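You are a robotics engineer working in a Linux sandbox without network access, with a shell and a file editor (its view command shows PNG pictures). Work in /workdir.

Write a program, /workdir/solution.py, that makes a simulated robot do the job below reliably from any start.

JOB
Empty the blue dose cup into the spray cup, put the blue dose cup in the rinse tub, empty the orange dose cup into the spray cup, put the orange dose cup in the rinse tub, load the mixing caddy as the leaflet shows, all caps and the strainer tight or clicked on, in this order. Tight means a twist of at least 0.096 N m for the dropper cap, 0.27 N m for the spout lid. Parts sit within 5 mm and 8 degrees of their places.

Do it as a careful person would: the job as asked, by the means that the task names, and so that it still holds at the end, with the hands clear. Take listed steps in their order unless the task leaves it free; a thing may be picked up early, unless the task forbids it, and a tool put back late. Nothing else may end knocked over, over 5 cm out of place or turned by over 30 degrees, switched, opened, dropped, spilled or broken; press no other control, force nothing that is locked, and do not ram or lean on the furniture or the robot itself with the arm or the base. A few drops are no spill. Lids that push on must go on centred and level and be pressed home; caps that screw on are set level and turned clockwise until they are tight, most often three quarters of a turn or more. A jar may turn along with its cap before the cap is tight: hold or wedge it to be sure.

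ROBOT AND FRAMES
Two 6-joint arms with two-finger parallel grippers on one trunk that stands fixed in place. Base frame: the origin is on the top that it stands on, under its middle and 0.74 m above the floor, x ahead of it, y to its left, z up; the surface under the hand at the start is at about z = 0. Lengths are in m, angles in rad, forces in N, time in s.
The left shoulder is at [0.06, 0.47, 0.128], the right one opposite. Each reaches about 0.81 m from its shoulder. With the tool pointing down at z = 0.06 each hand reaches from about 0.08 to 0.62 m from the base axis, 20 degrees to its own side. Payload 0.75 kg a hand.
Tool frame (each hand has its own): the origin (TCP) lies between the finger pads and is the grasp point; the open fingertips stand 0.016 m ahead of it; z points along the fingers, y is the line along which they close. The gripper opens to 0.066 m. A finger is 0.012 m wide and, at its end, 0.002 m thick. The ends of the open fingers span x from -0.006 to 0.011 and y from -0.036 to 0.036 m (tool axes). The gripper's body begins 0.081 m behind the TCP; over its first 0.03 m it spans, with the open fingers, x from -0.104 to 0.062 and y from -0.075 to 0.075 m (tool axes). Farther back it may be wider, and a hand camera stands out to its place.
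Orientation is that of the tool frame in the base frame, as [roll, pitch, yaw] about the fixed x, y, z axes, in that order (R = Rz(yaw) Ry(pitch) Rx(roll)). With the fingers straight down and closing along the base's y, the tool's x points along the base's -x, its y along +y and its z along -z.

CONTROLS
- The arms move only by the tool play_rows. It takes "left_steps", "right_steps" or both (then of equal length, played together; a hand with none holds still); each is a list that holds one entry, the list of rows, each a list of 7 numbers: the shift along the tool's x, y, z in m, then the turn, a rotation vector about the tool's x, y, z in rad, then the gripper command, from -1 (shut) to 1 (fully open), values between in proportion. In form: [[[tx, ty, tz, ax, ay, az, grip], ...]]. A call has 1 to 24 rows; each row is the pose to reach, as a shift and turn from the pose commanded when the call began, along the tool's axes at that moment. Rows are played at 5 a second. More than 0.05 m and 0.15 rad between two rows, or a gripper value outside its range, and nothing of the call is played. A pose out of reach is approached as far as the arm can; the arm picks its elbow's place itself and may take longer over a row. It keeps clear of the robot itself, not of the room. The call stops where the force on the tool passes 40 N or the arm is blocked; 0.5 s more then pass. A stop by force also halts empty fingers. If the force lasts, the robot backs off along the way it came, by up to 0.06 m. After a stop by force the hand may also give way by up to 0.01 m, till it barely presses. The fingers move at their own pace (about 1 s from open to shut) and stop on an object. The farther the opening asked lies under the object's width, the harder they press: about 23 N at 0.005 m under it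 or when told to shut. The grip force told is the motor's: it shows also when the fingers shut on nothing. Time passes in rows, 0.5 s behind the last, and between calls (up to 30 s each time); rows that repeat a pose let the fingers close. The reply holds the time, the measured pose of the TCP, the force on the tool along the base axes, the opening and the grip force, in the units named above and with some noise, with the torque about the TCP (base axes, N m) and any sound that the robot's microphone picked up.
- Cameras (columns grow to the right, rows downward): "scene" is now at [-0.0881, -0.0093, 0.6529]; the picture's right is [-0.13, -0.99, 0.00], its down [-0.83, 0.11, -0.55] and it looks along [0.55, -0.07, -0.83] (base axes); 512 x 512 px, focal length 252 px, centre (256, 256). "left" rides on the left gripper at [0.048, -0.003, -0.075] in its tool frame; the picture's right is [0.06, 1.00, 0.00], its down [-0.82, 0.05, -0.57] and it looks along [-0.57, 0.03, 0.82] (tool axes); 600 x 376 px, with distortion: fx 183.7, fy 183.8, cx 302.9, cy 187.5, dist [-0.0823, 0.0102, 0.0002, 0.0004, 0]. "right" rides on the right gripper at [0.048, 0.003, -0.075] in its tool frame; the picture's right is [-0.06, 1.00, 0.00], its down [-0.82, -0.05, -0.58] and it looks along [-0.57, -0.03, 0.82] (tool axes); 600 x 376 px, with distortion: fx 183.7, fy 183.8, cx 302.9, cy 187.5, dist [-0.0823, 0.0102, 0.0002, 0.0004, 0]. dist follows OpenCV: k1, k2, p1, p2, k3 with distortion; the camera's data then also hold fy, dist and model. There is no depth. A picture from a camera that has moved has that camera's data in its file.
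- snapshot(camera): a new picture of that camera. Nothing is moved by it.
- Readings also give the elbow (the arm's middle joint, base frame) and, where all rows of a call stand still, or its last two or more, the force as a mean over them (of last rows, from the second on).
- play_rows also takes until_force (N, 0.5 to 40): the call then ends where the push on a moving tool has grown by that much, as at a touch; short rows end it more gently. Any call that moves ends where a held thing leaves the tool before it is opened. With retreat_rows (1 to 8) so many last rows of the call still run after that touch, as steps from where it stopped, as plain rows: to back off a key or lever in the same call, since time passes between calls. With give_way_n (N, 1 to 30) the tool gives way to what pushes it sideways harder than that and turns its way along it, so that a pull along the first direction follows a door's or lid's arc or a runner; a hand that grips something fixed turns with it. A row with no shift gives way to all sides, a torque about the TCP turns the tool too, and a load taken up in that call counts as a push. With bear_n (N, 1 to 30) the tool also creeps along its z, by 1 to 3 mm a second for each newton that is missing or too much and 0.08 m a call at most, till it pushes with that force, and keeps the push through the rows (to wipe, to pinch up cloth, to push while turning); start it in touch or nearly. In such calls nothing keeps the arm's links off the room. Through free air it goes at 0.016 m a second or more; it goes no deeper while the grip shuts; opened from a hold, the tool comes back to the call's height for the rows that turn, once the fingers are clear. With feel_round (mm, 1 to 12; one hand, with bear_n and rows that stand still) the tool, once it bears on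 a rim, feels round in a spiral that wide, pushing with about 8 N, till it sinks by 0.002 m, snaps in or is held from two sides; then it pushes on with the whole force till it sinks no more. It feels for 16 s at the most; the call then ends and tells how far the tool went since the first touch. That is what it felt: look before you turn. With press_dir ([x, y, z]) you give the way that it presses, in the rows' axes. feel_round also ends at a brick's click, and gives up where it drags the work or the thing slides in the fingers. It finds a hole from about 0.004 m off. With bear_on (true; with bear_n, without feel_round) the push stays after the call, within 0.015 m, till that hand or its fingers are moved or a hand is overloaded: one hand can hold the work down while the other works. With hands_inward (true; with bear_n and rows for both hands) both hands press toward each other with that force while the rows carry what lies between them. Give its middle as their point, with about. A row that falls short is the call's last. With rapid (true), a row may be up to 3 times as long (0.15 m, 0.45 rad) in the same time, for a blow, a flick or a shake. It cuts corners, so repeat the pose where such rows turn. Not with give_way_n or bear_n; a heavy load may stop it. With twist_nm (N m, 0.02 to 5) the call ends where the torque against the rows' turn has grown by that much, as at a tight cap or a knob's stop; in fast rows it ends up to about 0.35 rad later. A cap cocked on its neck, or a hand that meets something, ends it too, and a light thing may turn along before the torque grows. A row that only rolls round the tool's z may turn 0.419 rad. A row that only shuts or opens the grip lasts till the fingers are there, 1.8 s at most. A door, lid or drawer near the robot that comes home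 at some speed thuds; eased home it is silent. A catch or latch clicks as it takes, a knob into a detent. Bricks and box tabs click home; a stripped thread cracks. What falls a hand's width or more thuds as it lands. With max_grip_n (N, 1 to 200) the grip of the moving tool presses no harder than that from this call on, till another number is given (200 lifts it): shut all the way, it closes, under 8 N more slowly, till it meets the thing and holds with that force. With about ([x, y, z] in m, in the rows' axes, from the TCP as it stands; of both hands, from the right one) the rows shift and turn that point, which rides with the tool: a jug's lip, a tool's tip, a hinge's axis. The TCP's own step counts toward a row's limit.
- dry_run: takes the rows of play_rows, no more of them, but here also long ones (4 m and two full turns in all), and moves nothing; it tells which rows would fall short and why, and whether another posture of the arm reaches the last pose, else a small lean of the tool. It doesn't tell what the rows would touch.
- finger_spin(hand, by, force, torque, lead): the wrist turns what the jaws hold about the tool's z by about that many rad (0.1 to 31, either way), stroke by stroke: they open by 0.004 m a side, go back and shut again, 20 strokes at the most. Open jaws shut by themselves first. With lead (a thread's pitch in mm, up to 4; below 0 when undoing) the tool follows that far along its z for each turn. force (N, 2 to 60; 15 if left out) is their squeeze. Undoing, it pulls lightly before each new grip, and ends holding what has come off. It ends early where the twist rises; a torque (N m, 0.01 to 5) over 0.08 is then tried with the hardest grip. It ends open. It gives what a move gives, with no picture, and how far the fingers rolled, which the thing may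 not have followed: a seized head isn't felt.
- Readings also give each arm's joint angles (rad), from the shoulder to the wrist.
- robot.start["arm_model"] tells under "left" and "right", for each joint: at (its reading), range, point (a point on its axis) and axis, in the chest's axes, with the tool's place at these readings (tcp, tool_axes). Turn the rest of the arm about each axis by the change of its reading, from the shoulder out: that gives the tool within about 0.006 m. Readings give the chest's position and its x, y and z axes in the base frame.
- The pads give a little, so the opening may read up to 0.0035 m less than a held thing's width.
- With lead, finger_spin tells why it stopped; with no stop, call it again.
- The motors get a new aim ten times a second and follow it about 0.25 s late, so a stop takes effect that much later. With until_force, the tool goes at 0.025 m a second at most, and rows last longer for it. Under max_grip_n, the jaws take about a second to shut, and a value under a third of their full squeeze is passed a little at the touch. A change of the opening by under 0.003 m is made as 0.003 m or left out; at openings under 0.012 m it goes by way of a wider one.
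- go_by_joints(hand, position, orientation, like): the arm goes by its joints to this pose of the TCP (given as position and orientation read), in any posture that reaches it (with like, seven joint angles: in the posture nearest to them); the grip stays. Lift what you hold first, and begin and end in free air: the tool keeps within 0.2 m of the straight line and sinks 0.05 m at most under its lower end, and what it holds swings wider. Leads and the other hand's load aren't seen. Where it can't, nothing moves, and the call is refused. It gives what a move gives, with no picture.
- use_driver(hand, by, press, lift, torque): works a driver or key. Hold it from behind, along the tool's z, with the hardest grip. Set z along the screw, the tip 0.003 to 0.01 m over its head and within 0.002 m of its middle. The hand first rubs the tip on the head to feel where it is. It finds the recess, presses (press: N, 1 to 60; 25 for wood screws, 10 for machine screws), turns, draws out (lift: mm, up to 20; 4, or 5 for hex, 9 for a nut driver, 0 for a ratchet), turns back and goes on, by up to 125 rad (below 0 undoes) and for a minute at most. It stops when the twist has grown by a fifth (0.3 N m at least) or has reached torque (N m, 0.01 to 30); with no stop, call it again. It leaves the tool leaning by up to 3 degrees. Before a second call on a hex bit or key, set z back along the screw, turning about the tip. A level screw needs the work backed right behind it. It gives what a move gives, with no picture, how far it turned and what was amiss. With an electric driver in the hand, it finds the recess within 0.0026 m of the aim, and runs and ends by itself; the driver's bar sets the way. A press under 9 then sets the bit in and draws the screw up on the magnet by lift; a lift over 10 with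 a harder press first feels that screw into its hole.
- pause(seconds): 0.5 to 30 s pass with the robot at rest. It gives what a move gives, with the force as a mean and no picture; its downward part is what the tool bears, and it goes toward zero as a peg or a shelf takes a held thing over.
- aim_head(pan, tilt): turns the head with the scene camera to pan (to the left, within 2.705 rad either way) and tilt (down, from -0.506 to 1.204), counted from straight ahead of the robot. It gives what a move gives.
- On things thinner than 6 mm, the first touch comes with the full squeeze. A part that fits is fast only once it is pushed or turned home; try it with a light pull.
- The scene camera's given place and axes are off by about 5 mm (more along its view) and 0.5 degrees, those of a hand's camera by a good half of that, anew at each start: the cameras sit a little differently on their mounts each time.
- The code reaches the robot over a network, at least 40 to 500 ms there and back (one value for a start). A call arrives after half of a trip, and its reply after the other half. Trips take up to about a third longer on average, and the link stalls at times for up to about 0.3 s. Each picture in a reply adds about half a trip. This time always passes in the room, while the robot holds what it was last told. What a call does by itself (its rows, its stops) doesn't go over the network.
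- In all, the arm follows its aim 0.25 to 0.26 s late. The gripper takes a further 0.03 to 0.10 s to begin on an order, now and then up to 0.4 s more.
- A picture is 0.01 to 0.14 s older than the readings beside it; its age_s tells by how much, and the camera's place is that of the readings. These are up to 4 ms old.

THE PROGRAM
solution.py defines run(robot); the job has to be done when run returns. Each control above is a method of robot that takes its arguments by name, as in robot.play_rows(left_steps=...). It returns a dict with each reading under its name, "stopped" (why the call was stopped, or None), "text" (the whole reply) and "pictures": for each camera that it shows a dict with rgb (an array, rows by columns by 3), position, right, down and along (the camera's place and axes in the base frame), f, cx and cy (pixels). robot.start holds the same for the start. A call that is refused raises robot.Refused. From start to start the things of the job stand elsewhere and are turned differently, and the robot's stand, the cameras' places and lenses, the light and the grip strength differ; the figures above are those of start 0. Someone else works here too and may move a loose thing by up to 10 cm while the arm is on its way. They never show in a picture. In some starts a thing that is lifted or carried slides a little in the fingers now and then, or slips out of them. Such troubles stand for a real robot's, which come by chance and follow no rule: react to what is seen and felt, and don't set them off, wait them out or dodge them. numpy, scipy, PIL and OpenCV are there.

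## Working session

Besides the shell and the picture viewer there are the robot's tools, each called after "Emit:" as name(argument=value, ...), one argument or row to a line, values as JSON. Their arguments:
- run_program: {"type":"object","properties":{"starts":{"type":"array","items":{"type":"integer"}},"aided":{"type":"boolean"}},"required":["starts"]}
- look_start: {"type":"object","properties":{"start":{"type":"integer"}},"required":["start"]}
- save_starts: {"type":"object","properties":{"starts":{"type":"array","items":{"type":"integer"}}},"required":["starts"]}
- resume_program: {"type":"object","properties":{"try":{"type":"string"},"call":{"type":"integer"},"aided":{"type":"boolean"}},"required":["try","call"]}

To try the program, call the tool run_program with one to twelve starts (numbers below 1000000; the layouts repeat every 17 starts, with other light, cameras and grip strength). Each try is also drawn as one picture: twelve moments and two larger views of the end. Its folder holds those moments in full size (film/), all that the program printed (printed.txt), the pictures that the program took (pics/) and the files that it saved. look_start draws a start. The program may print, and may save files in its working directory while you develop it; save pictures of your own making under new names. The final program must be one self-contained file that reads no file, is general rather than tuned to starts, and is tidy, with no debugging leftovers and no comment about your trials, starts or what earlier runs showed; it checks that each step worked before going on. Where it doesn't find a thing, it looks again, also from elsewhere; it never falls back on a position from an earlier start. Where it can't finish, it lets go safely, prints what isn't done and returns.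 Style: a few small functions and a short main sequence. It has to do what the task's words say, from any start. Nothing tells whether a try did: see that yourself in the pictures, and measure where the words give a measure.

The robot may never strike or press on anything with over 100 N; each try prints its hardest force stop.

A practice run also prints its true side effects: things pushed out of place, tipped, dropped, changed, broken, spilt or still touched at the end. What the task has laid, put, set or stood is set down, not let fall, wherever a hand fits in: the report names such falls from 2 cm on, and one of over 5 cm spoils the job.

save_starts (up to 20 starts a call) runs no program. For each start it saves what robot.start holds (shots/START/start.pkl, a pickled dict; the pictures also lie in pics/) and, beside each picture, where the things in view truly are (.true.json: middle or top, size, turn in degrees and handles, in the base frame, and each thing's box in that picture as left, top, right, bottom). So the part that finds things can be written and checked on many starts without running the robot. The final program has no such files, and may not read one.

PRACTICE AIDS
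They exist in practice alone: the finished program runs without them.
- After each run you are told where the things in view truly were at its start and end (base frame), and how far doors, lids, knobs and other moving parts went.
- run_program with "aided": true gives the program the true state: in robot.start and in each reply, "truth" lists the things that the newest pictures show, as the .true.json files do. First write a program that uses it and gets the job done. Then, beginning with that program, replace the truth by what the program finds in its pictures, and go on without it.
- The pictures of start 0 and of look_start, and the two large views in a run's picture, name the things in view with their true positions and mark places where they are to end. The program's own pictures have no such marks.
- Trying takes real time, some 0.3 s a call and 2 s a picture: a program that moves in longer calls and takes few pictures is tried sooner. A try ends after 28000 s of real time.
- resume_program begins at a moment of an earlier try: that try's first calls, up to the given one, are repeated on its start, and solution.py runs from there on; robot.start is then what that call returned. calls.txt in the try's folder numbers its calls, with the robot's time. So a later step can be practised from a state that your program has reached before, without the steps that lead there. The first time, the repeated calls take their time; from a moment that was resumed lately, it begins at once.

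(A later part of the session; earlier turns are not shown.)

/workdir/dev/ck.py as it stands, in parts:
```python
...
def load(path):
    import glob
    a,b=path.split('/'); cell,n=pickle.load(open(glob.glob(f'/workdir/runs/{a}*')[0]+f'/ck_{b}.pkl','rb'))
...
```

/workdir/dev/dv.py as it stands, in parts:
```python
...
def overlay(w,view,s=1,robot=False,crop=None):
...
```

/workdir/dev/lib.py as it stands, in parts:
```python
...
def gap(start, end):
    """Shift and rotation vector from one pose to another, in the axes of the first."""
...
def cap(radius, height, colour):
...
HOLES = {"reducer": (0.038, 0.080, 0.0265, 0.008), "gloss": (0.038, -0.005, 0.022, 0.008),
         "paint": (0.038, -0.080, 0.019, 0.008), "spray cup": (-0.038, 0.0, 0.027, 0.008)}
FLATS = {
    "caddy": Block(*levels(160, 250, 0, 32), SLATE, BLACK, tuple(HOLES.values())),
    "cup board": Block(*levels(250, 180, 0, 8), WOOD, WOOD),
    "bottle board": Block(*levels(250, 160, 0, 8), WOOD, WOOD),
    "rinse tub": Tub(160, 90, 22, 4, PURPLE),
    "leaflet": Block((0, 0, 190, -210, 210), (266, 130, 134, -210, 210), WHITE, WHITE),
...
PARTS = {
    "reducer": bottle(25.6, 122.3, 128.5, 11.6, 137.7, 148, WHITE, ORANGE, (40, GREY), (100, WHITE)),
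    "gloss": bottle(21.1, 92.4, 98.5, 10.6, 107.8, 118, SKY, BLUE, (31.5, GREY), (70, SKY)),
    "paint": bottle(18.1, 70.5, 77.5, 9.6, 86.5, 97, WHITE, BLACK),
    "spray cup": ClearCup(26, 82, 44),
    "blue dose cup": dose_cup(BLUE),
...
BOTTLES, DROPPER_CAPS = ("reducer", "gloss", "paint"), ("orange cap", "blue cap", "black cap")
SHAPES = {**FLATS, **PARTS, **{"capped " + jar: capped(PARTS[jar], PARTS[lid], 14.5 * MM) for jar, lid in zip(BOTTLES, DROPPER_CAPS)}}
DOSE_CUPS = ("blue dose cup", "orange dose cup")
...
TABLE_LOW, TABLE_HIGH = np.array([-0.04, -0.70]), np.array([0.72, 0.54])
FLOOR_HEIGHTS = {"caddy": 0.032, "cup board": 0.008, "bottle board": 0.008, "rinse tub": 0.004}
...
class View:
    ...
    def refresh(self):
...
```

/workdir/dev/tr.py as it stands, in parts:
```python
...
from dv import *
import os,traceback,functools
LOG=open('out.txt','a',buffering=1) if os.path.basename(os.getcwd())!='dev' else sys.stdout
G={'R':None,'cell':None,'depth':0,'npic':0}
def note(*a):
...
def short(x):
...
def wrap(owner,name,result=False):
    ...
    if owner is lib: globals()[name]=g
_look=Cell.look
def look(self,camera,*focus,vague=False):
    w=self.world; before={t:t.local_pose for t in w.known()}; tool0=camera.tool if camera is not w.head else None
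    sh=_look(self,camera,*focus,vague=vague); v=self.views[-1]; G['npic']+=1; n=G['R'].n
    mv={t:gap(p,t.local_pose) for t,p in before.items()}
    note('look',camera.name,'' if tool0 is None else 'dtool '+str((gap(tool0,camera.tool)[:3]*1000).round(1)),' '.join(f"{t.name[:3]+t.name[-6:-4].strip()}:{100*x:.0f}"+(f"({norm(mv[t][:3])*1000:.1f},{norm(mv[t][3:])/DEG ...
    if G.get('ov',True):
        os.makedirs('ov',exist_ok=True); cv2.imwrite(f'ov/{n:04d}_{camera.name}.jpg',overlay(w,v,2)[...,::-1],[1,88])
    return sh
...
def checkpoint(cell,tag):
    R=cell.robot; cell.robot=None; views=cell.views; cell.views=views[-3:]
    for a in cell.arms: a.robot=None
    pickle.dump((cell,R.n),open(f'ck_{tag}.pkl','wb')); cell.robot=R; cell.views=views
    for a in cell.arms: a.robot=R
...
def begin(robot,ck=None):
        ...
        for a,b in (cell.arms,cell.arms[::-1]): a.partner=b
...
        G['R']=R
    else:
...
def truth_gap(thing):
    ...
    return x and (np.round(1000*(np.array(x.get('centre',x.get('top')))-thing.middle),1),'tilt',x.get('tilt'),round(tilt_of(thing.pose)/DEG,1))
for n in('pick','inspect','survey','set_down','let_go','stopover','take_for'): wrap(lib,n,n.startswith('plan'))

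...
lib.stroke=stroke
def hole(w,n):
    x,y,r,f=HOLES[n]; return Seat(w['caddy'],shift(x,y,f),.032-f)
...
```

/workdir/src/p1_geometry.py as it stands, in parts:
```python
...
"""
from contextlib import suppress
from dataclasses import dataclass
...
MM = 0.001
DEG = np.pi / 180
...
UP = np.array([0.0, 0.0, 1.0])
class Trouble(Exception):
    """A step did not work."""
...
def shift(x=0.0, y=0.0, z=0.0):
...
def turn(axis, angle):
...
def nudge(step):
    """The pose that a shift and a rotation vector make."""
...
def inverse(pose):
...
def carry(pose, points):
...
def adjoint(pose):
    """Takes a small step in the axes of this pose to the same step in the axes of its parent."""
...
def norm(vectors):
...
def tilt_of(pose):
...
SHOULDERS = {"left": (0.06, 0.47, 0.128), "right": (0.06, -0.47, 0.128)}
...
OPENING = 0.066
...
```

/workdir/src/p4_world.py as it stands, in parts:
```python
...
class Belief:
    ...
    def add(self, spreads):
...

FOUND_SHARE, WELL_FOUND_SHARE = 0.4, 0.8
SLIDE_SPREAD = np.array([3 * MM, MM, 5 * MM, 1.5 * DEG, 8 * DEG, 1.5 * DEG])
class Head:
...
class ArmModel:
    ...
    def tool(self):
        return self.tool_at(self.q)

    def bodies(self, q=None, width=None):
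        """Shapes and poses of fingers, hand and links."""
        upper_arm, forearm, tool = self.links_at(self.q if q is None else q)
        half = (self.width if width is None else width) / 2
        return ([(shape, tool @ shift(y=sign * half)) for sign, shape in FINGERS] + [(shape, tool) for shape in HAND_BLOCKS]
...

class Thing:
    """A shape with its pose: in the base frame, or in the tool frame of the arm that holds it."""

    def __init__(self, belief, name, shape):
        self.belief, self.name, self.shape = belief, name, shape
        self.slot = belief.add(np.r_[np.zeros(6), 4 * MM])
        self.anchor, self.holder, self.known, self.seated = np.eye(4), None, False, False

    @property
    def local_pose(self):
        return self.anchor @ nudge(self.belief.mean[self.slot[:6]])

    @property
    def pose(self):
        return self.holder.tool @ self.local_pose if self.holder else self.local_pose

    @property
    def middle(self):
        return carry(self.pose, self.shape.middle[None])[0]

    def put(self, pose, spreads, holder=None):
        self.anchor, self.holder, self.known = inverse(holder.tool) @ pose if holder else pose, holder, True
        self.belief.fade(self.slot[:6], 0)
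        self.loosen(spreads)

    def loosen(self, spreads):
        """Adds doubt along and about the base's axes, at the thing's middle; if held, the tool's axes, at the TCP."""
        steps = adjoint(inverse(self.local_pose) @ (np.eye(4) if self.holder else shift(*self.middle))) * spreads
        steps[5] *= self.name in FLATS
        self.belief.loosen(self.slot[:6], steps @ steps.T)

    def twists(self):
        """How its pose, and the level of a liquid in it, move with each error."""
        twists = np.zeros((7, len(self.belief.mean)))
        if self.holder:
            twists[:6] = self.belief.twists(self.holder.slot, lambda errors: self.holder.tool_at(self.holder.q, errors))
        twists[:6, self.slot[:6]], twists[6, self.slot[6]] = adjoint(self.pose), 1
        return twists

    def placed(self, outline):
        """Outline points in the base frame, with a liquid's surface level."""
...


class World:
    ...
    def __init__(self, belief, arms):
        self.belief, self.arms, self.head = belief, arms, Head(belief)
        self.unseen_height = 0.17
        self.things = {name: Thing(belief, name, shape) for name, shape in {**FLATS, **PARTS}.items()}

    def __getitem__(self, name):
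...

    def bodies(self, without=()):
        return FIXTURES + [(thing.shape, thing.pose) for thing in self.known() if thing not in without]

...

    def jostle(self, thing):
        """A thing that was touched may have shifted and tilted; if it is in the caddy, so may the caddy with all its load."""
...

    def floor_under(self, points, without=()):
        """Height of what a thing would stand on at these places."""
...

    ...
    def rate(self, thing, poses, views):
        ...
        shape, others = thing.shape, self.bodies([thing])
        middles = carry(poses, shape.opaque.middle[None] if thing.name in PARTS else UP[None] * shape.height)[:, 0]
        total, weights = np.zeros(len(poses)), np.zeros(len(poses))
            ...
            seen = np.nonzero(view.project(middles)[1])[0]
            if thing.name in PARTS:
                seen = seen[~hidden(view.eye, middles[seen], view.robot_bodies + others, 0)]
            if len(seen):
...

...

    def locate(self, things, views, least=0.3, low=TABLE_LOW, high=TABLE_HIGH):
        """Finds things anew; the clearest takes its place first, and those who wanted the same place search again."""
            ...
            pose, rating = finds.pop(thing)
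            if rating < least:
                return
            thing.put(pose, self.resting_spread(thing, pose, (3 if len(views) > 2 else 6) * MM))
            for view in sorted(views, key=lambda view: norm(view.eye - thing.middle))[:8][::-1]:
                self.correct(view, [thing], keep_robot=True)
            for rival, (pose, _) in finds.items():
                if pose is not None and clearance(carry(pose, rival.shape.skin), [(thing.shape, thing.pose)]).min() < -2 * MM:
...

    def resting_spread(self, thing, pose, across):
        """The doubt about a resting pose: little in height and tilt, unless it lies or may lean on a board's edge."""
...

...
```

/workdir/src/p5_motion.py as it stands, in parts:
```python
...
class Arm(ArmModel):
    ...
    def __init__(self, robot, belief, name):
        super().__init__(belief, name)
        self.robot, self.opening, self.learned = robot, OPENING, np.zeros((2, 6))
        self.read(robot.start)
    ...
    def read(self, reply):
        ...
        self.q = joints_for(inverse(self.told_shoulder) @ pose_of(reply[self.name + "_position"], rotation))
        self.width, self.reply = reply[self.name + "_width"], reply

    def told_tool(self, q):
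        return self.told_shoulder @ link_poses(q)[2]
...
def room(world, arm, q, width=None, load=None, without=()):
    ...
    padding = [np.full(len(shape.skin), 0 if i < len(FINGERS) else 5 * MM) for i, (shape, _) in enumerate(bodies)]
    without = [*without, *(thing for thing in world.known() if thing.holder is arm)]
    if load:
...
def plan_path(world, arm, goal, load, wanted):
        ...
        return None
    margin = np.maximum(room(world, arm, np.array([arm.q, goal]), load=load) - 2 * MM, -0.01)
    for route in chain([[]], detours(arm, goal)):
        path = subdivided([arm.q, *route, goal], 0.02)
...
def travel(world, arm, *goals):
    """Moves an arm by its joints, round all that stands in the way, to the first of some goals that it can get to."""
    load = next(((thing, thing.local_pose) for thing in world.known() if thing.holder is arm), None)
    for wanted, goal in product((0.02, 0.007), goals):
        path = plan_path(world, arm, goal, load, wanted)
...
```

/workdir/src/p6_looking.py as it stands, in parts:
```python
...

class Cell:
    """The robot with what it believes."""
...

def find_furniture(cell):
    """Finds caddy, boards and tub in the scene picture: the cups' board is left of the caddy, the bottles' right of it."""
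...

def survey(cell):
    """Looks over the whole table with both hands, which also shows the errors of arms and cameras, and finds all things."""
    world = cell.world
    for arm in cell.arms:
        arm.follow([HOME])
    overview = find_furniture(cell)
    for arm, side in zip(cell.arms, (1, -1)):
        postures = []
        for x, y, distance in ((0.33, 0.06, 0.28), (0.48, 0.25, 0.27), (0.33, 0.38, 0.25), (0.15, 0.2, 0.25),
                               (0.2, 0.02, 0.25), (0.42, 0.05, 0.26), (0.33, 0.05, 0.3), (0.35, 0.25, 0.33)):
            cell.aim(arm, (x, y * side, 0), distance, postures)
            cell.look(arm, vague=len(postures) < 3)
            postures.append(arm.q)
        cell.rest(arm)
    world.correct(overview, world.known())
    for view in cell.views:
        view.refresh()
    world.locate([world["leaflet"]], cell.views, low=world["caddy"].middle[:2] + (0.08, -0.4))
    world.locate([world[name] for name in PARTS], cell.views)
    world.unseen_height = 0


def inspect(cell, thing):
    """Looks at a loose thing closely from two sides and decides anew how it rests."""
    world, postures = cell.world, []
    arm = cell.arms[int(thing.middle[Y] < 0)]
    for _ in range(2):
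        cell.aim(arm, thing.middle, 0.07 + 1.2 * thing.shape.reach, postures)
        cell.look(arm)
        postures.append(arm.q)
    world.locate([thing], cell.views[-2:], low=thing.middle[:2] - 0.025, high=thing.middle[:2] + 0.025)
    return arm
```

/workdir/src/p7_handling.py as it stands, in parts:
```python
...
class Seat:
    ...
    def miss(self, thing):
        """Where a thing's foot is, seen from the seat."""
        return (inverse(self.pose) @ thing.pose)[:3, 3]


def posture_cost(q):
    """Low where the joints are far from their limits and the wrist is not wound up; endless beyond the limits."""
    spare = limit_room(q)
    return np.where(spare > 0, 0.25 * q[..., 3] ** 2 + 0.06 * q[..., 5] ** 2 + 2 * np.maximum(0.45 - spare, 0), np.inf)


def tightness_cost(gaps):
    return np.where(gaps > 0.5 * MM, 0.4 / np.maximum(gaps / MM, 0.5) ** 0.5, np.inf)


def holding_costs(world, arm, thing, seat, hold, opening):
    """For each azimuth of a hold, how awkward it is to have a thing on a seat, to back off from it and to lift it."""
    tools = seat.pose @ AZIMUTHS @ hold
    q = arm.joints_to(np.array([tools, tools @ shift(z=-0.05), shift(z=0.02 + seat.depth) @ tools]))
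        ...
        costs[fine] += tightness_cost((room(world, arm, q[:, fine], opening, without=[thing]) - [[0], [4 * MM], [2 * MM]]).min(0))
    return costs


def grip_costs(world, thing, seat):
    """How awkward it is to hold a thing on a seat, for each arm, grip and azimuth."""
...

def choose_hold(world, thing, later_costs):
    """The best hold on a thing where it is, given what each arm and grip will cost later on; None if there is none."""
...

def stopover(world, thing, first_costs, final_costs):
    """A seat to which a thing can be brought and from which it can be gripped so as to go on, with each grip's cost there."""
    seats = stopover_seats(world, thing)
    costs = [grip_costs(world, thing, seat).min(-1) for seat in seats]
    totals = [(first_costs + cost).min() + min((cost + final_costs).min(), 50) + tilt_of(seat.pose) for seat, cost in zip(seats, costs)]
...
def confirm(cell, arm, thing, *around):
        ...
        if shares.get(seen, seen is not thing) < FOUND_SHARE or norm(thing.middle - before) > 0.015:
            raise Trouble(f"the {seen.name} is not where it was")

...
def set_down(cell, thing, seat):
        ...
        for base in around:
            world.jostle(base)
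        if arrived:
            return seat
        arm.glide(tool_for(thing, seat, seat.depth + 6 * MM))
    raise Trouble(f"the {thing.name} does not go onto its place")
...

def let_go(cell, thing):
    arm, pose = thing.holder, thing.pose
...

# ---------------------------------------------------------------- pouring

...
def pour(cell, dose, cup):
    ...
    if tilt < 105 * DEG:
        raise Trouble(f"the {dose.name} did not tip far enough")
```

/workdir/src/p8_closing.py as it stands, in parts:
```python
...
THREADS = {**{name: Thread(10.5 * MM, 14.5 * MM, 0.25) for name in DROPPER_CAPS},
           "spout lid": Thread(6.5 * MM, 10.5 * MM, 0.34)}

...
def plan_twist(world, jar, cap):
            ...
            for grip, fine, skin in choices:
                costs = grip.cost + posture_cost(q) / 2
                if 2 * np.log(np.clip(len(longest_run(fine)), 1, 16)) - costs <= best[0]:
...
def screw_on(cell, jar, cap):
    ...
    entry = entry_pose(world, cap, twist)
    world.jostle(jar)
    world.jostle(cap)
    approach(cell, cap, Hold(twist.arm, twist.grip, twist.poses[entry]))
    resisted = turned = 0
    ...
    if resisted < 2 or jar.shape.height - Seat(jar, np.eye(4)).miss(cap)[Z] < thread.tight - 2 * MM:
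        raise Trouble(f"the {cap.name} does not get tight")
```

```bash
cd /workdir/dev; export OMP_NUM_THREADS=1; mkdir -p ../bak; cp -r ../src ../bak/src_033; python3 - <<'EOF'
def sub(p,*pairs):
    p='../src/'+p; s=open(p).read()
    for a,b in zip(pairs[::2],pairs[1::2]):
        if isinstance(a,tuple):
            i=s.index(a[0]); j=s.index(a[1],i) if a[1] else len(s); s=s[:i]+b+s[j:]
        else:
            assert s.count(a)==1,(p,a,s.count(a)); s=s.replace(a,b)
    open(p,'w').write(s)
import inspect as _i
open('ed.py','w').write('''def sub(p,*pairs):
    p='/workdir/src/'+p; s=open(p).read()
    for a,b in zip(pairs[::2],pairs[1::2]):
        if isinstance(a,tuple):
            i=s.index(a[0]); j=s.index(a[1],i) if a[1] else len(s); s=s[:i]+b+s[j:]
        else:
            assert s.count(a)==1,(p,a,s.count(a)); s=s.replace(a,b)
    open(p,'w').write(s)
''')
sub('p1_geometry.py','from contextlib import suppress','from contextlib import contextmanager, suppress')
sub('p4_world.py',
'FOUND_SHARE, WELL_FOUND_SHARE = 0.4, 0.8','MISSED_SHARE, FOUND_SHARE, WELL_FOUND_SHARE = 0.25, 0.4, 0.8',
'''        return self.tool_at(self.q)

''','''        return self.tool_at(self.q)

    def twists(self):
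        return self.belief.twists(self.slot, lambda errors: self.tool_at(self.q, errors))

''',
('class Thing:','    def placed('),'''class Thing:
    """A shape with its pose, kept in the frame of what carries it: the hand that holds it or the thing that it sits in."""

    def __init__(self, belief, name):
        self.belief, self.name = belief, name
        self.slot = belief.add(np.r_[np.zeros(6), 4 * MM])
        self.anchor, self.holder, self.base, self.known, self.doubted = np.eye(4), None, None, False, False

    @property
    def shape(self):
        return SHAPES[self.name]

    @property
    def frame(self):
        return self.holder.tool if self.holder else self.base.pose if self.base else np.eye(4)

    @property
    def local_pose(self):
        return self.anchor @ nudge(self.belief.mean[self.slot[:6]])

    @property
    def pose(self):
        return self.frame @ self.local_pose

    @property
    def middle(self):
        return carry(self.pose, self.shape.middle[None])[0]

    def put(self, pose, spreads, holder=None, base=None):
        self.holder, self.base, self.known = holder, base, True
        self.anchor = inverse(self.frame) @ pose
        self.belief.fade(self.slot[:6], 0)
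        self.loosen(spreads)

    def loosen(self, spreads):
        """Adds doubt along and about the room's axes, at the thing's middle; if held, the tool's axes, at the TCP."""
        steps = adjoint(inverse(self.pose) @ (self.frame if self.holder else shift(*self.middle))) * spreads
        steps[5] *= self.name in FLATS
        self.belief.loosen(self.slot[:6], steps @ steps.T)

    def jostle(self):
        """A thing that was touched may have shifted and tilted, and so may what it sits in."""
        self.loosen(spread(MM, 0, 0, 0.3 * DEG) if self.name in FLATS else spread(0.7 * MM, 0.7 * MM, 0.6 * DEG, 0))
        if self.base:
            self.base.jostle()

    def twists(self):
        """How its pose, and the level of a liquid in it, move with each error."""
        twists, carrier = np.zeros((7, len(self.belief.mean))), self.holder or self.base
        if carrier:
            twists[:6] = carrier.twists()[:6]
        twists[:6, self.slot[:6]], twists[6, self.slot[6]] = adjoint(self.pose), 1
        return twists

''',
'''        self.unseen_height = 0.17
        self.things = {name: Thing(belief, name, shape) for name, shape in {**FLATS, **PARTS}.items()}
''','''        self.unseen_height, self.whim, self.random = 0.17, 0.0, np.random.default_rng(0)
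        self.things = {name: Thing(belief, name) for name in (*FLATS, *PARTS)}
''',
'''    def bodies(self, without=()):
''','''    def load_of(self, arm):
        return next((thing for thing in self.known() if thing.holder is arm), None)

    def whims(self, *shape):
        """Random extra costs, so that what has failed is not tried again in just the same way."""
        return self.whim * self.random.random(shape)

    def bodies(self, without=()):
''',
('    def jostle(self, thing):','    def floor_under('),'',
'''shape.opaque.middle[None] if thing.name in PARTS else UP[None] * shape.height)''','''UP[None] * shape.height if thing.name in FLATS else shape.opaque.middle[None])''',
'''            if thing.name in PARTS:
                seen =''','''            if thing.name not in FLATS:
                seen =''',
'''        if thing.name in PARTS:
            chosen[''','''        if thing.name not in FLATS:
            chosen[''',
'''            thing.put(pose, self.resting_spread(thing, pose, (3 if len(views) > 2 else 6) * MM))
            for view in sorted(views, key=lambda view: norm(view.eye - thing.middle))[:8][::-1]:
                self.correct(view, [thing], keep_robot=True)
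''','''            self.adopt(thing, pose, views)
''',
'''    def resting_spread(''','''    def adopt(self, thing, pose, views):
        """Takes a resting pose for a thing and fits it to the nearest pictures."""
        thing.put(pose, self.resting_spread(thing, pose, 4 * MM))
        for view in sorted(views, key=lambda view: norm(view.eye - thing.middle))[:8][::-1]:
            self.correct(view, [thing], keep_robot=True)

    def resting_spread(''')

sub('p5_motion.py',
'''self.robot, self.opening, self.learned = robot, OPENING, np.zeros((2, 6))''','''self.robot, self.opening, self.learned, self.snaps = robot, OPENING, np.zeros((2, 6)), 0''',
'''        self.width, self.reply = reply[self.name + "_width"], reply
''','''        self.width, self.reply = reply[self.name + "_width"], reply
        self.snaps += "snap" in reply["text"].partition("heard:")[2]
''',
'''*(thing for thing in world.known() if thing.holder is arm)]''','''world.load_of(arm)]''',
'''    margin = np.maximum(room(world, arm, np.array([arm.q, goal]), load=load) - 2 * MM, -0.01)
''','''    margin = room(world, arm, np.array([arm.q, goal]), load=load) - 2 * MM
    if margin[1] < -8 * MM:
        return None
''',
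'''    load = next(((thing, thing.local_pose) for thing in world.known() if thing.holder is arm), None)
''','''    load = world.load_of(arm) and (world.load_of(arm), world.load_of(arm).local_pose)
''')

sub('p6_looking.py',
('class Cell:','def find_furniture'),'''TOUR = ((0.33, 0.06, 0.28), (0.48, 0.25, 0.27), (0.33, 0.38, 0.25), (0.15, 0.2, 0.25),
        (0.2, 0.02, 0.25), (0.42, 0.05, 0.26), (0.33, 0.05, 0.3), (0.35, 0.25, 0.33))


class Cell:
    """The robot with what it believes."""

    def __init__(self, robot):
        belief = Belief()
        self.robot, self.arms = robot, [Arm(robot, belief, name) for name in SHOULDERS]
        self.world, self.view = World(belief, self.arms), None
        for arm, partner in (self.arms, self.arms[::-1]):
            arm.partner = partner
            arm.take_command()

    def picture(self, camera):
        self.view = self.world.view(camera, self.robot.snapshot(camera=camera.name)["pictures"][camera.name])
        if camera in self.arms:
            camera.q = self.view.setting
        return self.view

    def look(self, camera, *focus, vague=False):
        """Takes a picture and corrects the belief with it; gives for each thing the share of its outline that was found."""
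        world = self.world
        camera.forget_posture()
        view, before = self.picture(camera), world.belief.saved()
        shares = world.correct(view, world.known(), vague_slot=camera.slot if vague else None)
        shares.pop(world["leaflet"], None)
        strays = [thing for thing, share in shares.items() if share < (WELL_FOUND_SHARE if thing in focus else FOUND_SHARE)]
        if strays and not vague:
            world.belief.restore(before)
            world.correct(view, [thing for thing in world.known() if thing not in strays])
            shares.update({thing: world.follow_up(thing, view) for thing in strays if thing in focus or not thing.base})
        for thing, share in shares.items():
            thing.doubted = share < (0.6 if thing.doubted else MISSED_SHARE)
        return shares

    def aim(self, arm, target, distance, earlier=()):
        """Points a hand's camera at a place."""
        travel(self.world, arm, *islice(viewpoints(self.world, arm, np.asarray(target), distance, earlier), 0, 24, 3))

    def free_arms(self):
        return [arm for arm in self.arms if not self.world.load_of(arm)]

    def rest(self, *arms):
        """Takes some free arms, or all, out of the way, the higher hand first."""
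        for arm in 2 * sorted(arms or self.free_arms(), key=lambda arm: -arm.tool[2, 3]):
            if effort(arm.q, HOME) > 0.1:
                with suppress(Trouble):
                    travel(self.world, arm, HOME)


def tour(cell, vague_looks=0):
    """Pictures of the whole table from the free hands."""
    views = []
    for arm in cell.free_arms():
        postures = []
        for x, y, distance in TOUR:
            with suppress(Trouble):
                cell.aim(arm, (x, y * np.sign(arm.told_shoulder[Y, 3]), 0), distance + cell.world.whims() / 30, postures)
                cell.look(arm, vague=len(postures) < vague_looks)
                postures.append(arm.q)
                views.append(cell.view)
        cell.rest(arm)
    return views


def look_round(cell, place, distance, count):
    """Pictures of a place from several sides, from the nearest free hand that can take them."""
    views = []
    for arm in sorted(cell.free_arms(), key=lambda arm: norm(arm.told_shoulder[:3, 3] - place)):
        with suppress(Trouble):
            while len(views) < count:
                if arm.partner in cell.free_arms():
                    cell.rest(arm.partner)
                cell.aim(arm, place, distance, [view.setting for view in views if view.camera is arm])
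                cell.look(arm)
                views.append(cell.view)
    return views


''',
('def survey(',None),'''def survey(cell):
    """Looks over the whole table with both hands, which also shows the errors of arms and cameras, and finds all things."""
    world = cell.world
    for arm in cell.arms:
        arm.follow([HOME])
    views = [find_furniture(cell), *tour(cell, vague_looks=3)]
    world.correct(views[0], world.known())
    for view in views:
        view.refresh()
    world.locate([world[name] for name in FLOOR_HEIGHTS if not world[name].known], views)
    world.locate([world["leaflet"]], views, low=world["caddy"].middle[:2] + (0.08, -0.4))
    world.locate([world[name] for name in PARTS], views)
    world.unseen_height = 0
    for thing in sorted((world[name] for name in PARTS), key=lambda thing: (not thing.known, thing.middle[Y])):
        with suppress(Trouble):
            find(cell, thing)


def inspect(cell, thing):
    """Looks at a thing closely from two sides and decides anew how it rests; false if it is not there."""
    world, place = cell.world, thing.middle
    views = look_round(cell, place, 0.07 + 1.2 * thing.shape.reach, 2) or [cell.picture(world.head)]
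    pose, rating = world.search(thing, views, place[:2] - 0.025, place[:2] + 0.025)
    if rating > max(world.rate(thing, thing.pose[None], views)[0] + 0.05 + 0.2 * bool(thing.base), 0.3):
        world.adopt(thing, pose, views)
    shares = [share for view in views for share in world.correct(view, [thing], keep_robot=True).values()]
    return np.mean(shares or bool(thing.base)) > 0.45


def find(cell, thing):
    """Makes sure where a thing is: looks where it was last seen, then round that place, then over the whole table."""
    world, place = cell.world, thing.middle * (1, 1, 0)
    for reach in 0.14, 1, 1, 0:
        found = thing.known and inspect(cell, thing)
        thing.doubted = False
        if found:
            return
        cell.rest()
        thing.known = False
        if reach:
            world.unseen_height = thing.shape.height + 0.02
            views = [cell.picture(world.head), *(look_round(cell, place, 0.24, 4) if reach < 1 else tour(cell))]
            world.unseen_height = 0
            world.locate([thing], views, np.maximum(place[:2] - reach, TABLE_LOW), np.minimum(place[:2] + reach, TABLE_HIGH))
    raise Trouble(f"the {thing.name} is nowhere to be seen")
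''')
sub('p4_world.py','def locate(self, things, views, least=0.3, low=','def locate(self, things, views, low=','if rating < least:','if rating < 0.3:')

sub('p7_handling.py',
'''        return (inverse(self.pose) @ thing.pose)[:3, 3]
''','''        return (inverse(self.pose) @ thing.pose)[:3, 3]

    def holds(self, thing):
        miss = self.miss(thing)
        return (norm(miss[:2]) < (4 if self.depth else 15) * MM and -9 * MM < miss[Z] < 3.5 * MM
                and tilt_of(inverse(self.pose) @ thing.pose) < 6 * DEG and not thing.holder)


@contextmanager
def imagined(thing, seat):
    """Has a thing on a seat for the time being."""
    kept = thing.anchor, thing.holder, thing.base
    thing.anchor, thing.holder, thing.base = seat.offset @ inverse(thing.local_pose) @ thing.anchor, None, seat.base
    yield
    thing.anchor, thing.holder, thing.base = kept
''',
'''    return costs


def grip_costs''','''    return costs + world.whims() + world.whims(len(costs)) / 2


def grip_costs''',
'''def choose_hold(''','''def taking_costs(world, thing):
    """How awkward it is, for each arm and grip, to take a thing from where it is; if it is held, only that grip is to be had."""
    if thing.holder:
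        return np.array([[0 if arm is thing.holder and grip is arm.grip else np.inf for grip in GRIPS[thing.name]] for arm in world.arms])
    return grip_costs(world, thing, Seat(None, thing.pose)).min(-1)


def choose_hold(''',
'def stopover(world, thing, first_costs, final_costs):','def stopover(world, thing, final_costs):',
'''    seats = stopover_seats(world, thing)
''','''    seats, first_costs = stopover_seats(world, thing), taking_costs(world, thing)
''',
'''            raise Trouble(f"the {seen.name} is not where it was")''','''            seen.doubted = True
            raise Trouble(f"the {seen.name} is not where it was")''',
'''            world.jostle(base)
        if arrived:
            return seat
''','''            base.jostle()
        if arrived:
            return
''',
('def let_go(','# ---------------------------------------------------------------- pouring'),'''def let_go(cell, thing, base=None):
    arm = thing.holder
    thing.put(thing.pose, spread(1.2 * MM, 2 * MM, 2 * DEG, 2 * DEG), base=base)
    back_off(arm, arm.grip.opening)
    confirm(cell, arm, thing)
    cell.rest()


def take_for(cell, thing, later_costs):
    """Gets a thing into a hand, with a grip that suits what is to come; sets it down and grips anew if need be."""
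    world = cell.world
    for _ in range(4):
        costs = later_costs()
        if not thing.holder:
            pick(cell, thing, choose_hold(world, thing, costs) or choose_hold(world, thing, stopover(world, thing, costs)[1]))
        if np.isfinite(taking_costs(world, thing) + costs).any():
            return
        set_down(cell, thing, stopover(world, thing, costs)[0])
        let_go(cell, thing)
    raise Trouble(f"no grip on the {thing.name} suits")


def put(cell, thing, seat):
    """Brings a thing to a seat, unless it is there already."""
    if not seat.holds(thing):
        take_for(cell, thing, lambda: grip_costs(cell.world, thing, seat).min(-1))
        set_down(cell, thing, seat)
        let_go(cell, thing, seat.base)
    if not seat.holds(thing):
        raise Trouble(f"the {thing.name} does not sit right")


def make_room(cell, thing, cost):
    """Moves a thing to a free seat if what is to be done with it costs much, and much less there."""
    world, cost_here = cell.world, cost()
    if cost_here < 6:
        return
    best, taking = (cost_here - 2, None), taking_costs(world, thing)
    for seat in free_seats(world, thing, (0.25, 0)):
        with imagined(thing, seat):
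            total = cost() + (taking + grip_costs(world, thing, seat).min(-1)).min() / 4
        if total < best[0]:
            best = total, seat
    if best[1]:
        put(cell, thing, best[1])


''',
'''        raise Trouble(f"the {dose.name} did not tip far enough")
''','''        raise Trouble(f"the {dose.name} did not tip far enough")


def empty(cell, dose, cup, next_seat):
    """Empties a dose cup into the cup, if possible with a grip that also gets it to its next seat."""
    world = cell.world

    def costs():
        return pouring_costs(world, dose, cup) + np.minimum(grip_costs(world, dose, next_seat).min(-1), 10)

    if not dose.holder:
        make_room(cell, cup, lambda: costs().min())
    take_for(cell, dose, costs)
    pour(cell, dose, cup)
''')

sub('p8_closing.py',
'''    world.jostle(jar)
    world.jostle(cap)
    approach''','''    cap.jostle()
    approach''',
'''        world.jostle(jar)
        world.jostle(cap)
''','''        cap.jostle()
''',
'costs = grip.cost + posture_cost(q) / 2','costs = grip.cost + posture_cost(q) / 2 + world.whims()',
'Thread(6.5 * MM','Thread(6 * MM',
'''        raise Trouble(f"the {cap.name} does not get tight")
''','''        raise Trouble(f"the {cap.name} does not get tight")


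def close(cell, jar, cap):
    """Sets a cap on its jar, where both hands can get at it, and screws it tight; a bottle is then one thing with its cap."""
    world, overlap = cell.world, THREADS[cap.name].loose
    seat = Seat(jar, shift(z=jar.shape.height - overlap), overlap)

    def cost():
        with imagined(cap, seat):
            return 5.5 - plan_twist(world, jar, cap)[0]

    if not (cap.holder or seat.holds(cap)):
        make_room(cell, jar, cost)
    put(cell, cap, seat)
    screw_on(cell, jar, cap)
    if jar.name in BOTTLES:
        jar.name = "capped " + jar.name
        del world.things[cap.name]


def press(cell, part):
    """Pushes on a part's top with the shut fingertips, harder and harder until it snaps; true if it did."""
    world = cell.world
    holds = [shift(z=part.shape.height) @ turn(Y, np.pi + lean * DEG) @ shift(-3.5 * MM, 0, -0.016) for lean in (0, 12, -12, 24, -24)]
    costs = np.array([[holding_costs(world, arm, part, Seat(None, part.pose), hold, 0) + number / 2
                       for number, hold in enumerate(holds)] for arm in world.arms])
    if not np.isfinite(costs.min()):
        raise Trouble(f"neither hand can press on the {part.name}")
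    side, number, azimuth = np.unravel_index(costs.argmin(), costs.shape)
    arm, hold = world.arms[side], AZIMUTHS[azimuth] @ holds[number]
    arm.opening, snaps = 0, arm.snaps
    travel(world, arm, arm.joints_to(shift(z=0.03) @ part.pose @ hold))
    confirm(cell, arm, part)
    arm.settle(shift(z=3 * MM) @ part.pose @ hold, MM)
    for force in 8, 14, 20, 25, 30:
        home = arm.snaps > snaps
        arm.go([arm.joints_to(shift(z=-2 * MM) @ part.pose @ hold)], 0.004, push=-force * UP)
        if home:
            break
    arm.glide(shift(z=0.03) @ part.pose @ hold, 0.01)
    part.jostle()
    arm.opening = OPENING
    cell.rest()
    return arm.snaps > snaps


def click_on(cell, part, seat):
    """Sets a part in its place and presses it home."""
    put(cell, part, seat)
    if not (press(cell, part) or inspect(cell, part) and seat.miss(part)[Z] < -2 * MM):
        raise Trouble(f"the {part.name} does not click on")
''')
open('../src/p9_job.py','w').write('''

# ---------------------------------------------------------------- the job

TRIES = 6


def park(cell, thing):
    """Puts a held thing down by touch, on a free seat if it can get there."""
    world, arm = cell.world, thing.holder
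    with suppress(Trouble):
        seat = turned_seat(world, arm, thing, stopover(world, thing, 0)[0])
        travel(world, arm, arm.joints_to(tool_for(thing, seat, 0.025)))
    skin = carry(thing.pose, thing.shape.skin)
    height = (skin[:, Z] - world.floor_under(skin)).min() + 5 * MM
    with suppress(Trouble):
        lower(thing, Seat(None, shift(z=-height) @ thing.pose, height))
    with suppress(Trouble):
        let_go(cell, thing)
    thing.doubted = True


def recover(cell, keep_load):
    """Frees the hands from what they touch and takes them out of the way, with a load that they still have or after parking it."""
    world = cell.world
    for arm in sorted(cell.arms, key=lambda arm: -arm.tool[2, 3]):
        load = world.load_of(arm)
        if load and arm.width < 0.6 * arm.grip.width:
            load.put(load.pose, spread(0.02, 0.02, 0, 0))
            load.known, load = False, None
        with suppress(Trouble):
            if load and keep_load:
                load.loosen(SLIDE_SPREAD)
                raised = arm.joints_to(shift(z=0.04) @ arm.tool)
                travel(world, arm, *(raised * (share, 1, 1, 1, 1, 1) for share in (0.4, 0.7, 1)))
                cell.look(arm, load)
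            elif not load and room(world, arm, arm.q) < 0.01:
                back_off(arm, max(arm.width + 0.014, arm.opening))
    cell.rest()
    for arm in cell.arms:
        if world.load_of(arm) and not keep_load:
            park(cell, world.load_of(arm))


def review(cell, needed):
    """Looks for the things that a step needs if they are in doubt, and for all others that pictures did not bear out."""
    for thing in list(cell.world.things.values()):
        if thing in needed and not thing.known or thing.doubted and not thing.holder:
            with suppress(*() if thing in needed else (Trouble,)):
                find(cell, thing)
    cell.rest()


def attempt(cell, action, *arguments):
    """Does a step; after a mishap it frees the hands, looks where the things are, and tries again."""
    things = [item.base if isinstance(item, Seat) else item for item in arguments]
    for failures in range(TRIES):
        cell.world.whim = max(failures - 1, 0)
        try:
            if failures:
                recover(cell, keep_load=failures % 3)
            review(cell, things)
            return action(cell, *arguments)
        except (Trouble, cell.robot.Refused) as trouble:
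            reason = trouble
            for thing in things:
                thing.doubted = True
    raise Trouble(reason)


def steps_of_job(world):
    """The steps in their order, each as its words, an action and the action's arguments."""
    cup, lid = world["spray cup"], world["spout lid"]
    holes = {name: Seat(world["caddy"], shift(x, y, floor), FLOOR_HEIGHTS["caddy"] - floor) for name, (x, y, _, floor) in HOLES.items()}
    for name, x in zip(DOSE_CUPS, (0.035, -0.035)):
        in_tub = Seat(world["rinse tub"], shift(x, 0, FLOOR_HEIGHTS["rinse tub"]))
        yield f"empty the {name}", empty, world[name], cup, in_tub
        yield f"put the {name} in the rinse tub", put, world[name], in_tub
    for name in BOTTLES:
        yield f"stand the {name} in the caddy", put, world[name], holes[name]
    for name, cap_name in zip(BOTTLES, DROPPER_CAPS):
        yield f"screw the {cap_name} on the {name}", close, world[name], world[cap_name]
        yield f"have the capped {name} in the caddy", put, world[name], holes[name]
    yield "stand the spray cup in the caddy", put, cup, holes["spray cup"]
    yield "screw the spout lid on", close, cup, lid
    yield "click the strainer in", click_on, world["strainer"], Seat(lid, shift(z=0.0255), 0.0085)
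    yield "click the dust cap on", click_on, world["dust cap"], Seat(lid, shift(z=0.025), 0.018)


def run(robot):
    cell = Cell(robot)
    steps = list(steps_of_job(cell.world))
    try:
        survey(cell)
        while steps:
            attempt(cell, *steps[0][1:])
            steps.pop(0)
    except (Trouble, robot.Refused) as trouble:
        with suppress(robot.Refused):
            recover(cell, keep_load=False)
        print(f"Giving up, as {trouble}. Not done: " + "; ".join(step[0] for step in steps))
    cell.rest()
''')
EOF
python3 build.py; cat dv.py | head -70
```

```text
# dev helpers on top of lib
import pickle,json,time,sys
sys.path.insert(0,'/workdir/dev')
import lib
from lib import *
np.set_printoptions(precision=4,suppress=True,linewidth=200)
def tile(ims,n,path):
    h,w=max(i.shape[0] for i in ims),max(i.shape[1] for i in ims); W=np.zeros((h*((len(ims)+n-1)//n),w*n,3),np.uint8)
    for j,im in enumerate(ims): W[j//n*h:j//n*h+im.shape[0],j%n*w:j%n*w+im.shape[1]]=im
    cv2.imwrite(path,W[...,::-1])
def readq(arm,r):
    arm.q=JOINT_SIGNS[arm.name]*np.array(r[arm.name+'_joint angles'])[[0,1,3,4,5,6]]; arm.width=r[arm.name+'_width']
def new_world():
    b=Belief(); arms=[ArmModel(b,n) for n in('left','right')]; arms[0].partner,arms[1].partner=arms[::-1]; return World(b,arms)
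def overlay(w,view,s=1,robot=False,crop=None):
    A=np.array([[s,0,(s-1)/2],[0,s,(s-1)/2]],float); size=(int(view.rgb.shape[1]*s),int(view.rgb.shape[0]*s))
    if crop is not None:
        c=view.project(crop[0])[0]; s=crop[2]/(2*crop[1]*view.focal[0]/norm(crop[0]-view.eye)); A=np.array([[s,0,crop[2]/2-s*c[0]],[0,s,crop[2]/2-s*c[1]]]); size=(crop[2],crop[2])
    im=cv2.warpAffine(view.rgb,A,size,flags=cv2.INTER_CUBIC)
    def dots(P,c):
        uv,ok=view.project(P)
        for u in (uv[ok]@A[:,:2].T+A[:,2]).round().astype(int):
            if 0<=u[0]<size[0] and 0<=u[1]<size[1]: im[u[1]:u[1]+1+(s>2.5),u[0]:u[0]+1+(s>2.5)]=c
    for t in w.known(): dots(t.placed(w.visible_outline(view,t)),(255,0,255))
    if robot:
        for sh,p in view.robot_bodies+FIXTURES: dots(carry(p,sh.skin),(255,255,0))
    return im
def truth_name(t):
    n=t['name'].replace(' dropper','').replace('paint strainer','strainer').replace('mixing ','').replace(' inside','')
    if n=='dropper cap': n={29:'orange cap',27:'blue cap',25:'black cap'}[round(t['size'][0]*1000)]
    return n
def truths(s):
    T={}
    for c in('scene','left','right'):
        for t in json.load(open(f'/workdir/shots/{s%17}/pics/000_{c}.true.json'))['things']: T.setdefault(truth_name(t),t)
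    return T
```

```bash
cd /workdir/dev; export OMP_NUM_THREADS=1; python3 - <<'EOF'
from ed import sub
sub('p4_world.py',
'''    def adopt(self''','''    def reconsider(self, thing, views, reach):
        """Takes a new resting pose near a thing's old one if that fits the pictures clearly better."""
        place = thing.middle[:2]
        pose, rating = self.search(thing, views, np.maximum(place - reach, TABLE_LOW), np.minimum(place + reach, TABLE_HIGH))
        if rating > max(thing.known * self.rate(thing, thing.pose[None], views)[0] + (0.25 if thing.base else 0.05), 0.3):
            self.adopt(thing, pose, views)

    def adopt(self''')
sub('p6_looking.py',
('def inspect(',None),'''def inspect(cell, thing):
    """Looks at a thing closely from two sides and decides anew how it rests; false if it is not there."""
    world = cell.world
    views = look_round(cell, thing.middle, 0.07 + 1.2 * thing.shape.reach, 2) or [cell.picture(world.head)]
    world.reconsider(thing, views, 0.025)
    shares = [share for view in views for share in world.correct(view, [thing], keep_robot=True).values()]
    thing.doubted = False
    return max(shares, default=1) > FOUND_SHARE if thing.base else np.mean(shares or 0) > 0.5


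def find(cell, thing):
    """Makes sure where a thing is: looks where it was last seen, then round that place, then over the whole table."""
    world = cell.world
    reaches = [0.14] * thing.known + [1, 1] * (not thing.base)
    while not (thing.known and inspect(cell, thing)):
        cell.rest()
        if not reaches:
            raise Trouble(f"the {thing.name} is nowhere to be seen")
        reach, world.unseen_height = reaches.pop(0), thing.shape.height + 0.02
        views = [cell.picture(world.head), *(tour(cell) if reach == 1 else look_round(cell, thing.middle, 0.24, 4))]
        world.unseen_height = 0
        world.reconsider(thing, views, reach)
''')
sub('p8_closing.py',
'def press(cell, part):','def press(cell, part, snapped):',
'harder and harder until it snaps; true if it did."""','harder and harder until it has snapped home."""',
'arm.opening, snaps = 0, arm.snaps','arm.opening = 0',
'8, 14, 20, 25, 30:','8, 14, 19, 24, 28:',
'home = arm.snaps > snaps','home = snapped()',
'''    cell.rest()
    return arm.snaps > snaps
''','''    cell.rest()
''',
('    put(cell, part, seat)\n    if not (press',None),'''    before = cell.arms[0].snaps

    def snapped():
        return cell.arms[0].snaps > before

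    put(cell, part, seat)
    press(cell, part, snapped)
    if not (snapped() or inspect(cell, part) and seat.miss(part)[Z] < -2 * MM):
        raise Trouble(f"the {part.name} does not click on")
''')
sub('p9_job.py',
'''def park(''','''def height_over_floor(world, thing):
    skin = carry(thing.pose, thing.shape.skin)
    return (skin[:, Z] - world.floor_under(skin)).min()


def park(''',
'''    skin = carry(thing.pose, thing.shape.skin)
    height = (skin[:, Z] - world.floor_under(skin)).min() + 5 * MM
''','''    height = height_over_floor(world, thing) + 5 * MM
''',
'''            load.put(load.pose, spread(0.02, 0.02, 0, 0))
            load.known, load = False, None
''','''            load.put(shift(z=-height_over_floor(world, load)) @ load.pose, spread(4 * MM, 2 * MM, 3 * DEG, 0))
            load.doubted, load = True, None
''',
'''            with suppress(*() if thing in needed else (Trouble,)):
                find(cell, thing)
''','''            try:
                find(cell, thing)
            except Trouble:
                if thing in needed:
                    raise
''')
s=open('tr.py').read()
s=s.replace("v=self.views[-1]","v=self.view").replace("R=cell.robot; cell.robot=None; views=cell.views; cell.views=views[-3:]","R=cell.robot; cell.robot=None")
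s=s.replace("pickle.dump((cell,R.n),open(f'ck_{tag}.pkl','wb')); cell.robot=R; cell.views=views","pickle.dump((cell,R.n),open(f'ck_{tag}.pkl','wb')); cell.robot=R")
s=s.replace("        for t in cell.world.things.values(): t.shape=SHAPES[t.name]\n","")
s=s.replace("for n in('pick','inspect','survey','set_down','let_go','stopover','take_for'): wrap(lib,n,n.startswith('plan'))","for n in('pick','inspect','survey','set_down','let_go','stopover','find','tour','recover','park','pour','press','make_room'): wrap(lib,n,n in('inspect','stopover'))")
s=s.replace("import os,traceback,functools","import os,traceback,functools\nT0=time.time()")
s=s.replace("{t.name[:3]+t.name[-6:-4].strip()}","{abbr(t.name)}")
s=s.replace("_look=Cell.look","def abbr(n): w=n.split(); return w[0][:5] if len(w)==1 else w[0][:3]+'_'+w[1][:3]\n_look=Cell.look")
s=s.replace("overlay(w,v,2)[...,::-1],[1,88])","overlay(w,v,1.5)[...,::-1],[1,85])")
s=s[:s.index('def hole(w,n):')]
open('tr.py','w').write(s)
s=open('ck.py').read()
s=s.replace("    for t in cell.world.things.values(): t.shape=SHAPES[t.name]\n","").replace("glob.glob(f'/workdir/runs/{a}*')[0]","glob.glob(f'/workdir/runs/{a}*')[0]")
open('ck.py','w').write(s)
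open('full.py','w').write('''# dev: the whole job with tracing and a checkpoint before each step
from tr import *
CFG=json.load(open('/workdir/dev/cfg.json'))
_rec=World.reconsider
def reconsider(self,thing,views,reach):
    p=thing.pose; _rec(self,thing,views,reach); g=gap(p,thing.pose)
    if np.abs(g).max()>1e-9: note('reconsidered',thing.name,(p[:3,3]).round(3),round(tilt_of(p)/DEG),'->',thing.pose[:3,3].round(3),round(tilt_of(thing.pose)/DEG))
    if reach>.1 or CFG.get('keep_views'): os.makedirs('views',exist_ok=True); c=G['cell']; R=c.robot; c.robot=None; [setattr(a,'robot',None) for a in c.arms]; pickle.dump((c,thing,views),open(f'views/{R.n}_{thing.name}.pkl','wb')); c.robot=R; [setattr(a,'robot',R) for a in c.arms]
World.reconsider=reconsider
_pt=lib.plan_twist
def plan_twist(*a):
    r=_pt(*a); note('plan_twist',short(r)); return r
lib.plan_twist=plan_twist
def gaps(cell):
    note('GAPS',' '.join(f'{abbr(t.name)}:{truth_gap(t)[0]},{truth_gap(t)[2]}/{truth_gap(t)[3]}' for t in cell.world.known(PARTS) if truth_gap(t)))
@guarded
def run(robot):
    cell=begin(robot,CFG.get('ck')); R=G['R']
    if not CFG.get('ck'): cell.steps=list(steps_of_job(cell.world)); cell.number=0
    try:
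        if not CFG.get('ck'): lib.survey(cell); note('FOUND',' '.join(f'{abbr(t.name)}:{t.middle.round(3)},{tilt_of(t.pose)/DEG:.0f}' if t.known else abbr(t.name)+':MISSING' for t in cell.world.things.values())); gaps(cell)
        while cell.steps and cell.number<CFG.get('until',99):
            checkpoint(cell,str(cell.number)); note('STEP',cell.number,cell.steps[0][0],'real',round(time.time()-T0))
            attempt(cell,*cell.steps[0][1:]); cell.steps.pop(0); cell.number+=1
        print('DONE',cell.number); note('DONE')
    except (Trouble,robot.Refused) as trouble:
        note('GIVING UP',trouble); print('GIVING UP at',cell.number,trouble)
        with suppress(robot.Refused): lib.recover(cell,False)
    cell.rest(); checkpoint(cell,'end')
''')
EOF
python3 build.py; echo '{"until":0,"keep_views":1}' > cfg.json; sed -i 's/from [a-z][0-9]* import run/from full import run/' ../solution.py; cat ../solution.py; python3 -c "import full"; python3 -m pyflakes lib.py 2>&1 | head; df -h /workdir | tail -1; du -sh ../runs
```

```text
import sys
sys.path.insert(0,'/workdir/dev')
from full import run
python3.13: No module named pyflakes
/dev/vda        252G  2.9G   79G   4% /
1.2G	../runs
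```

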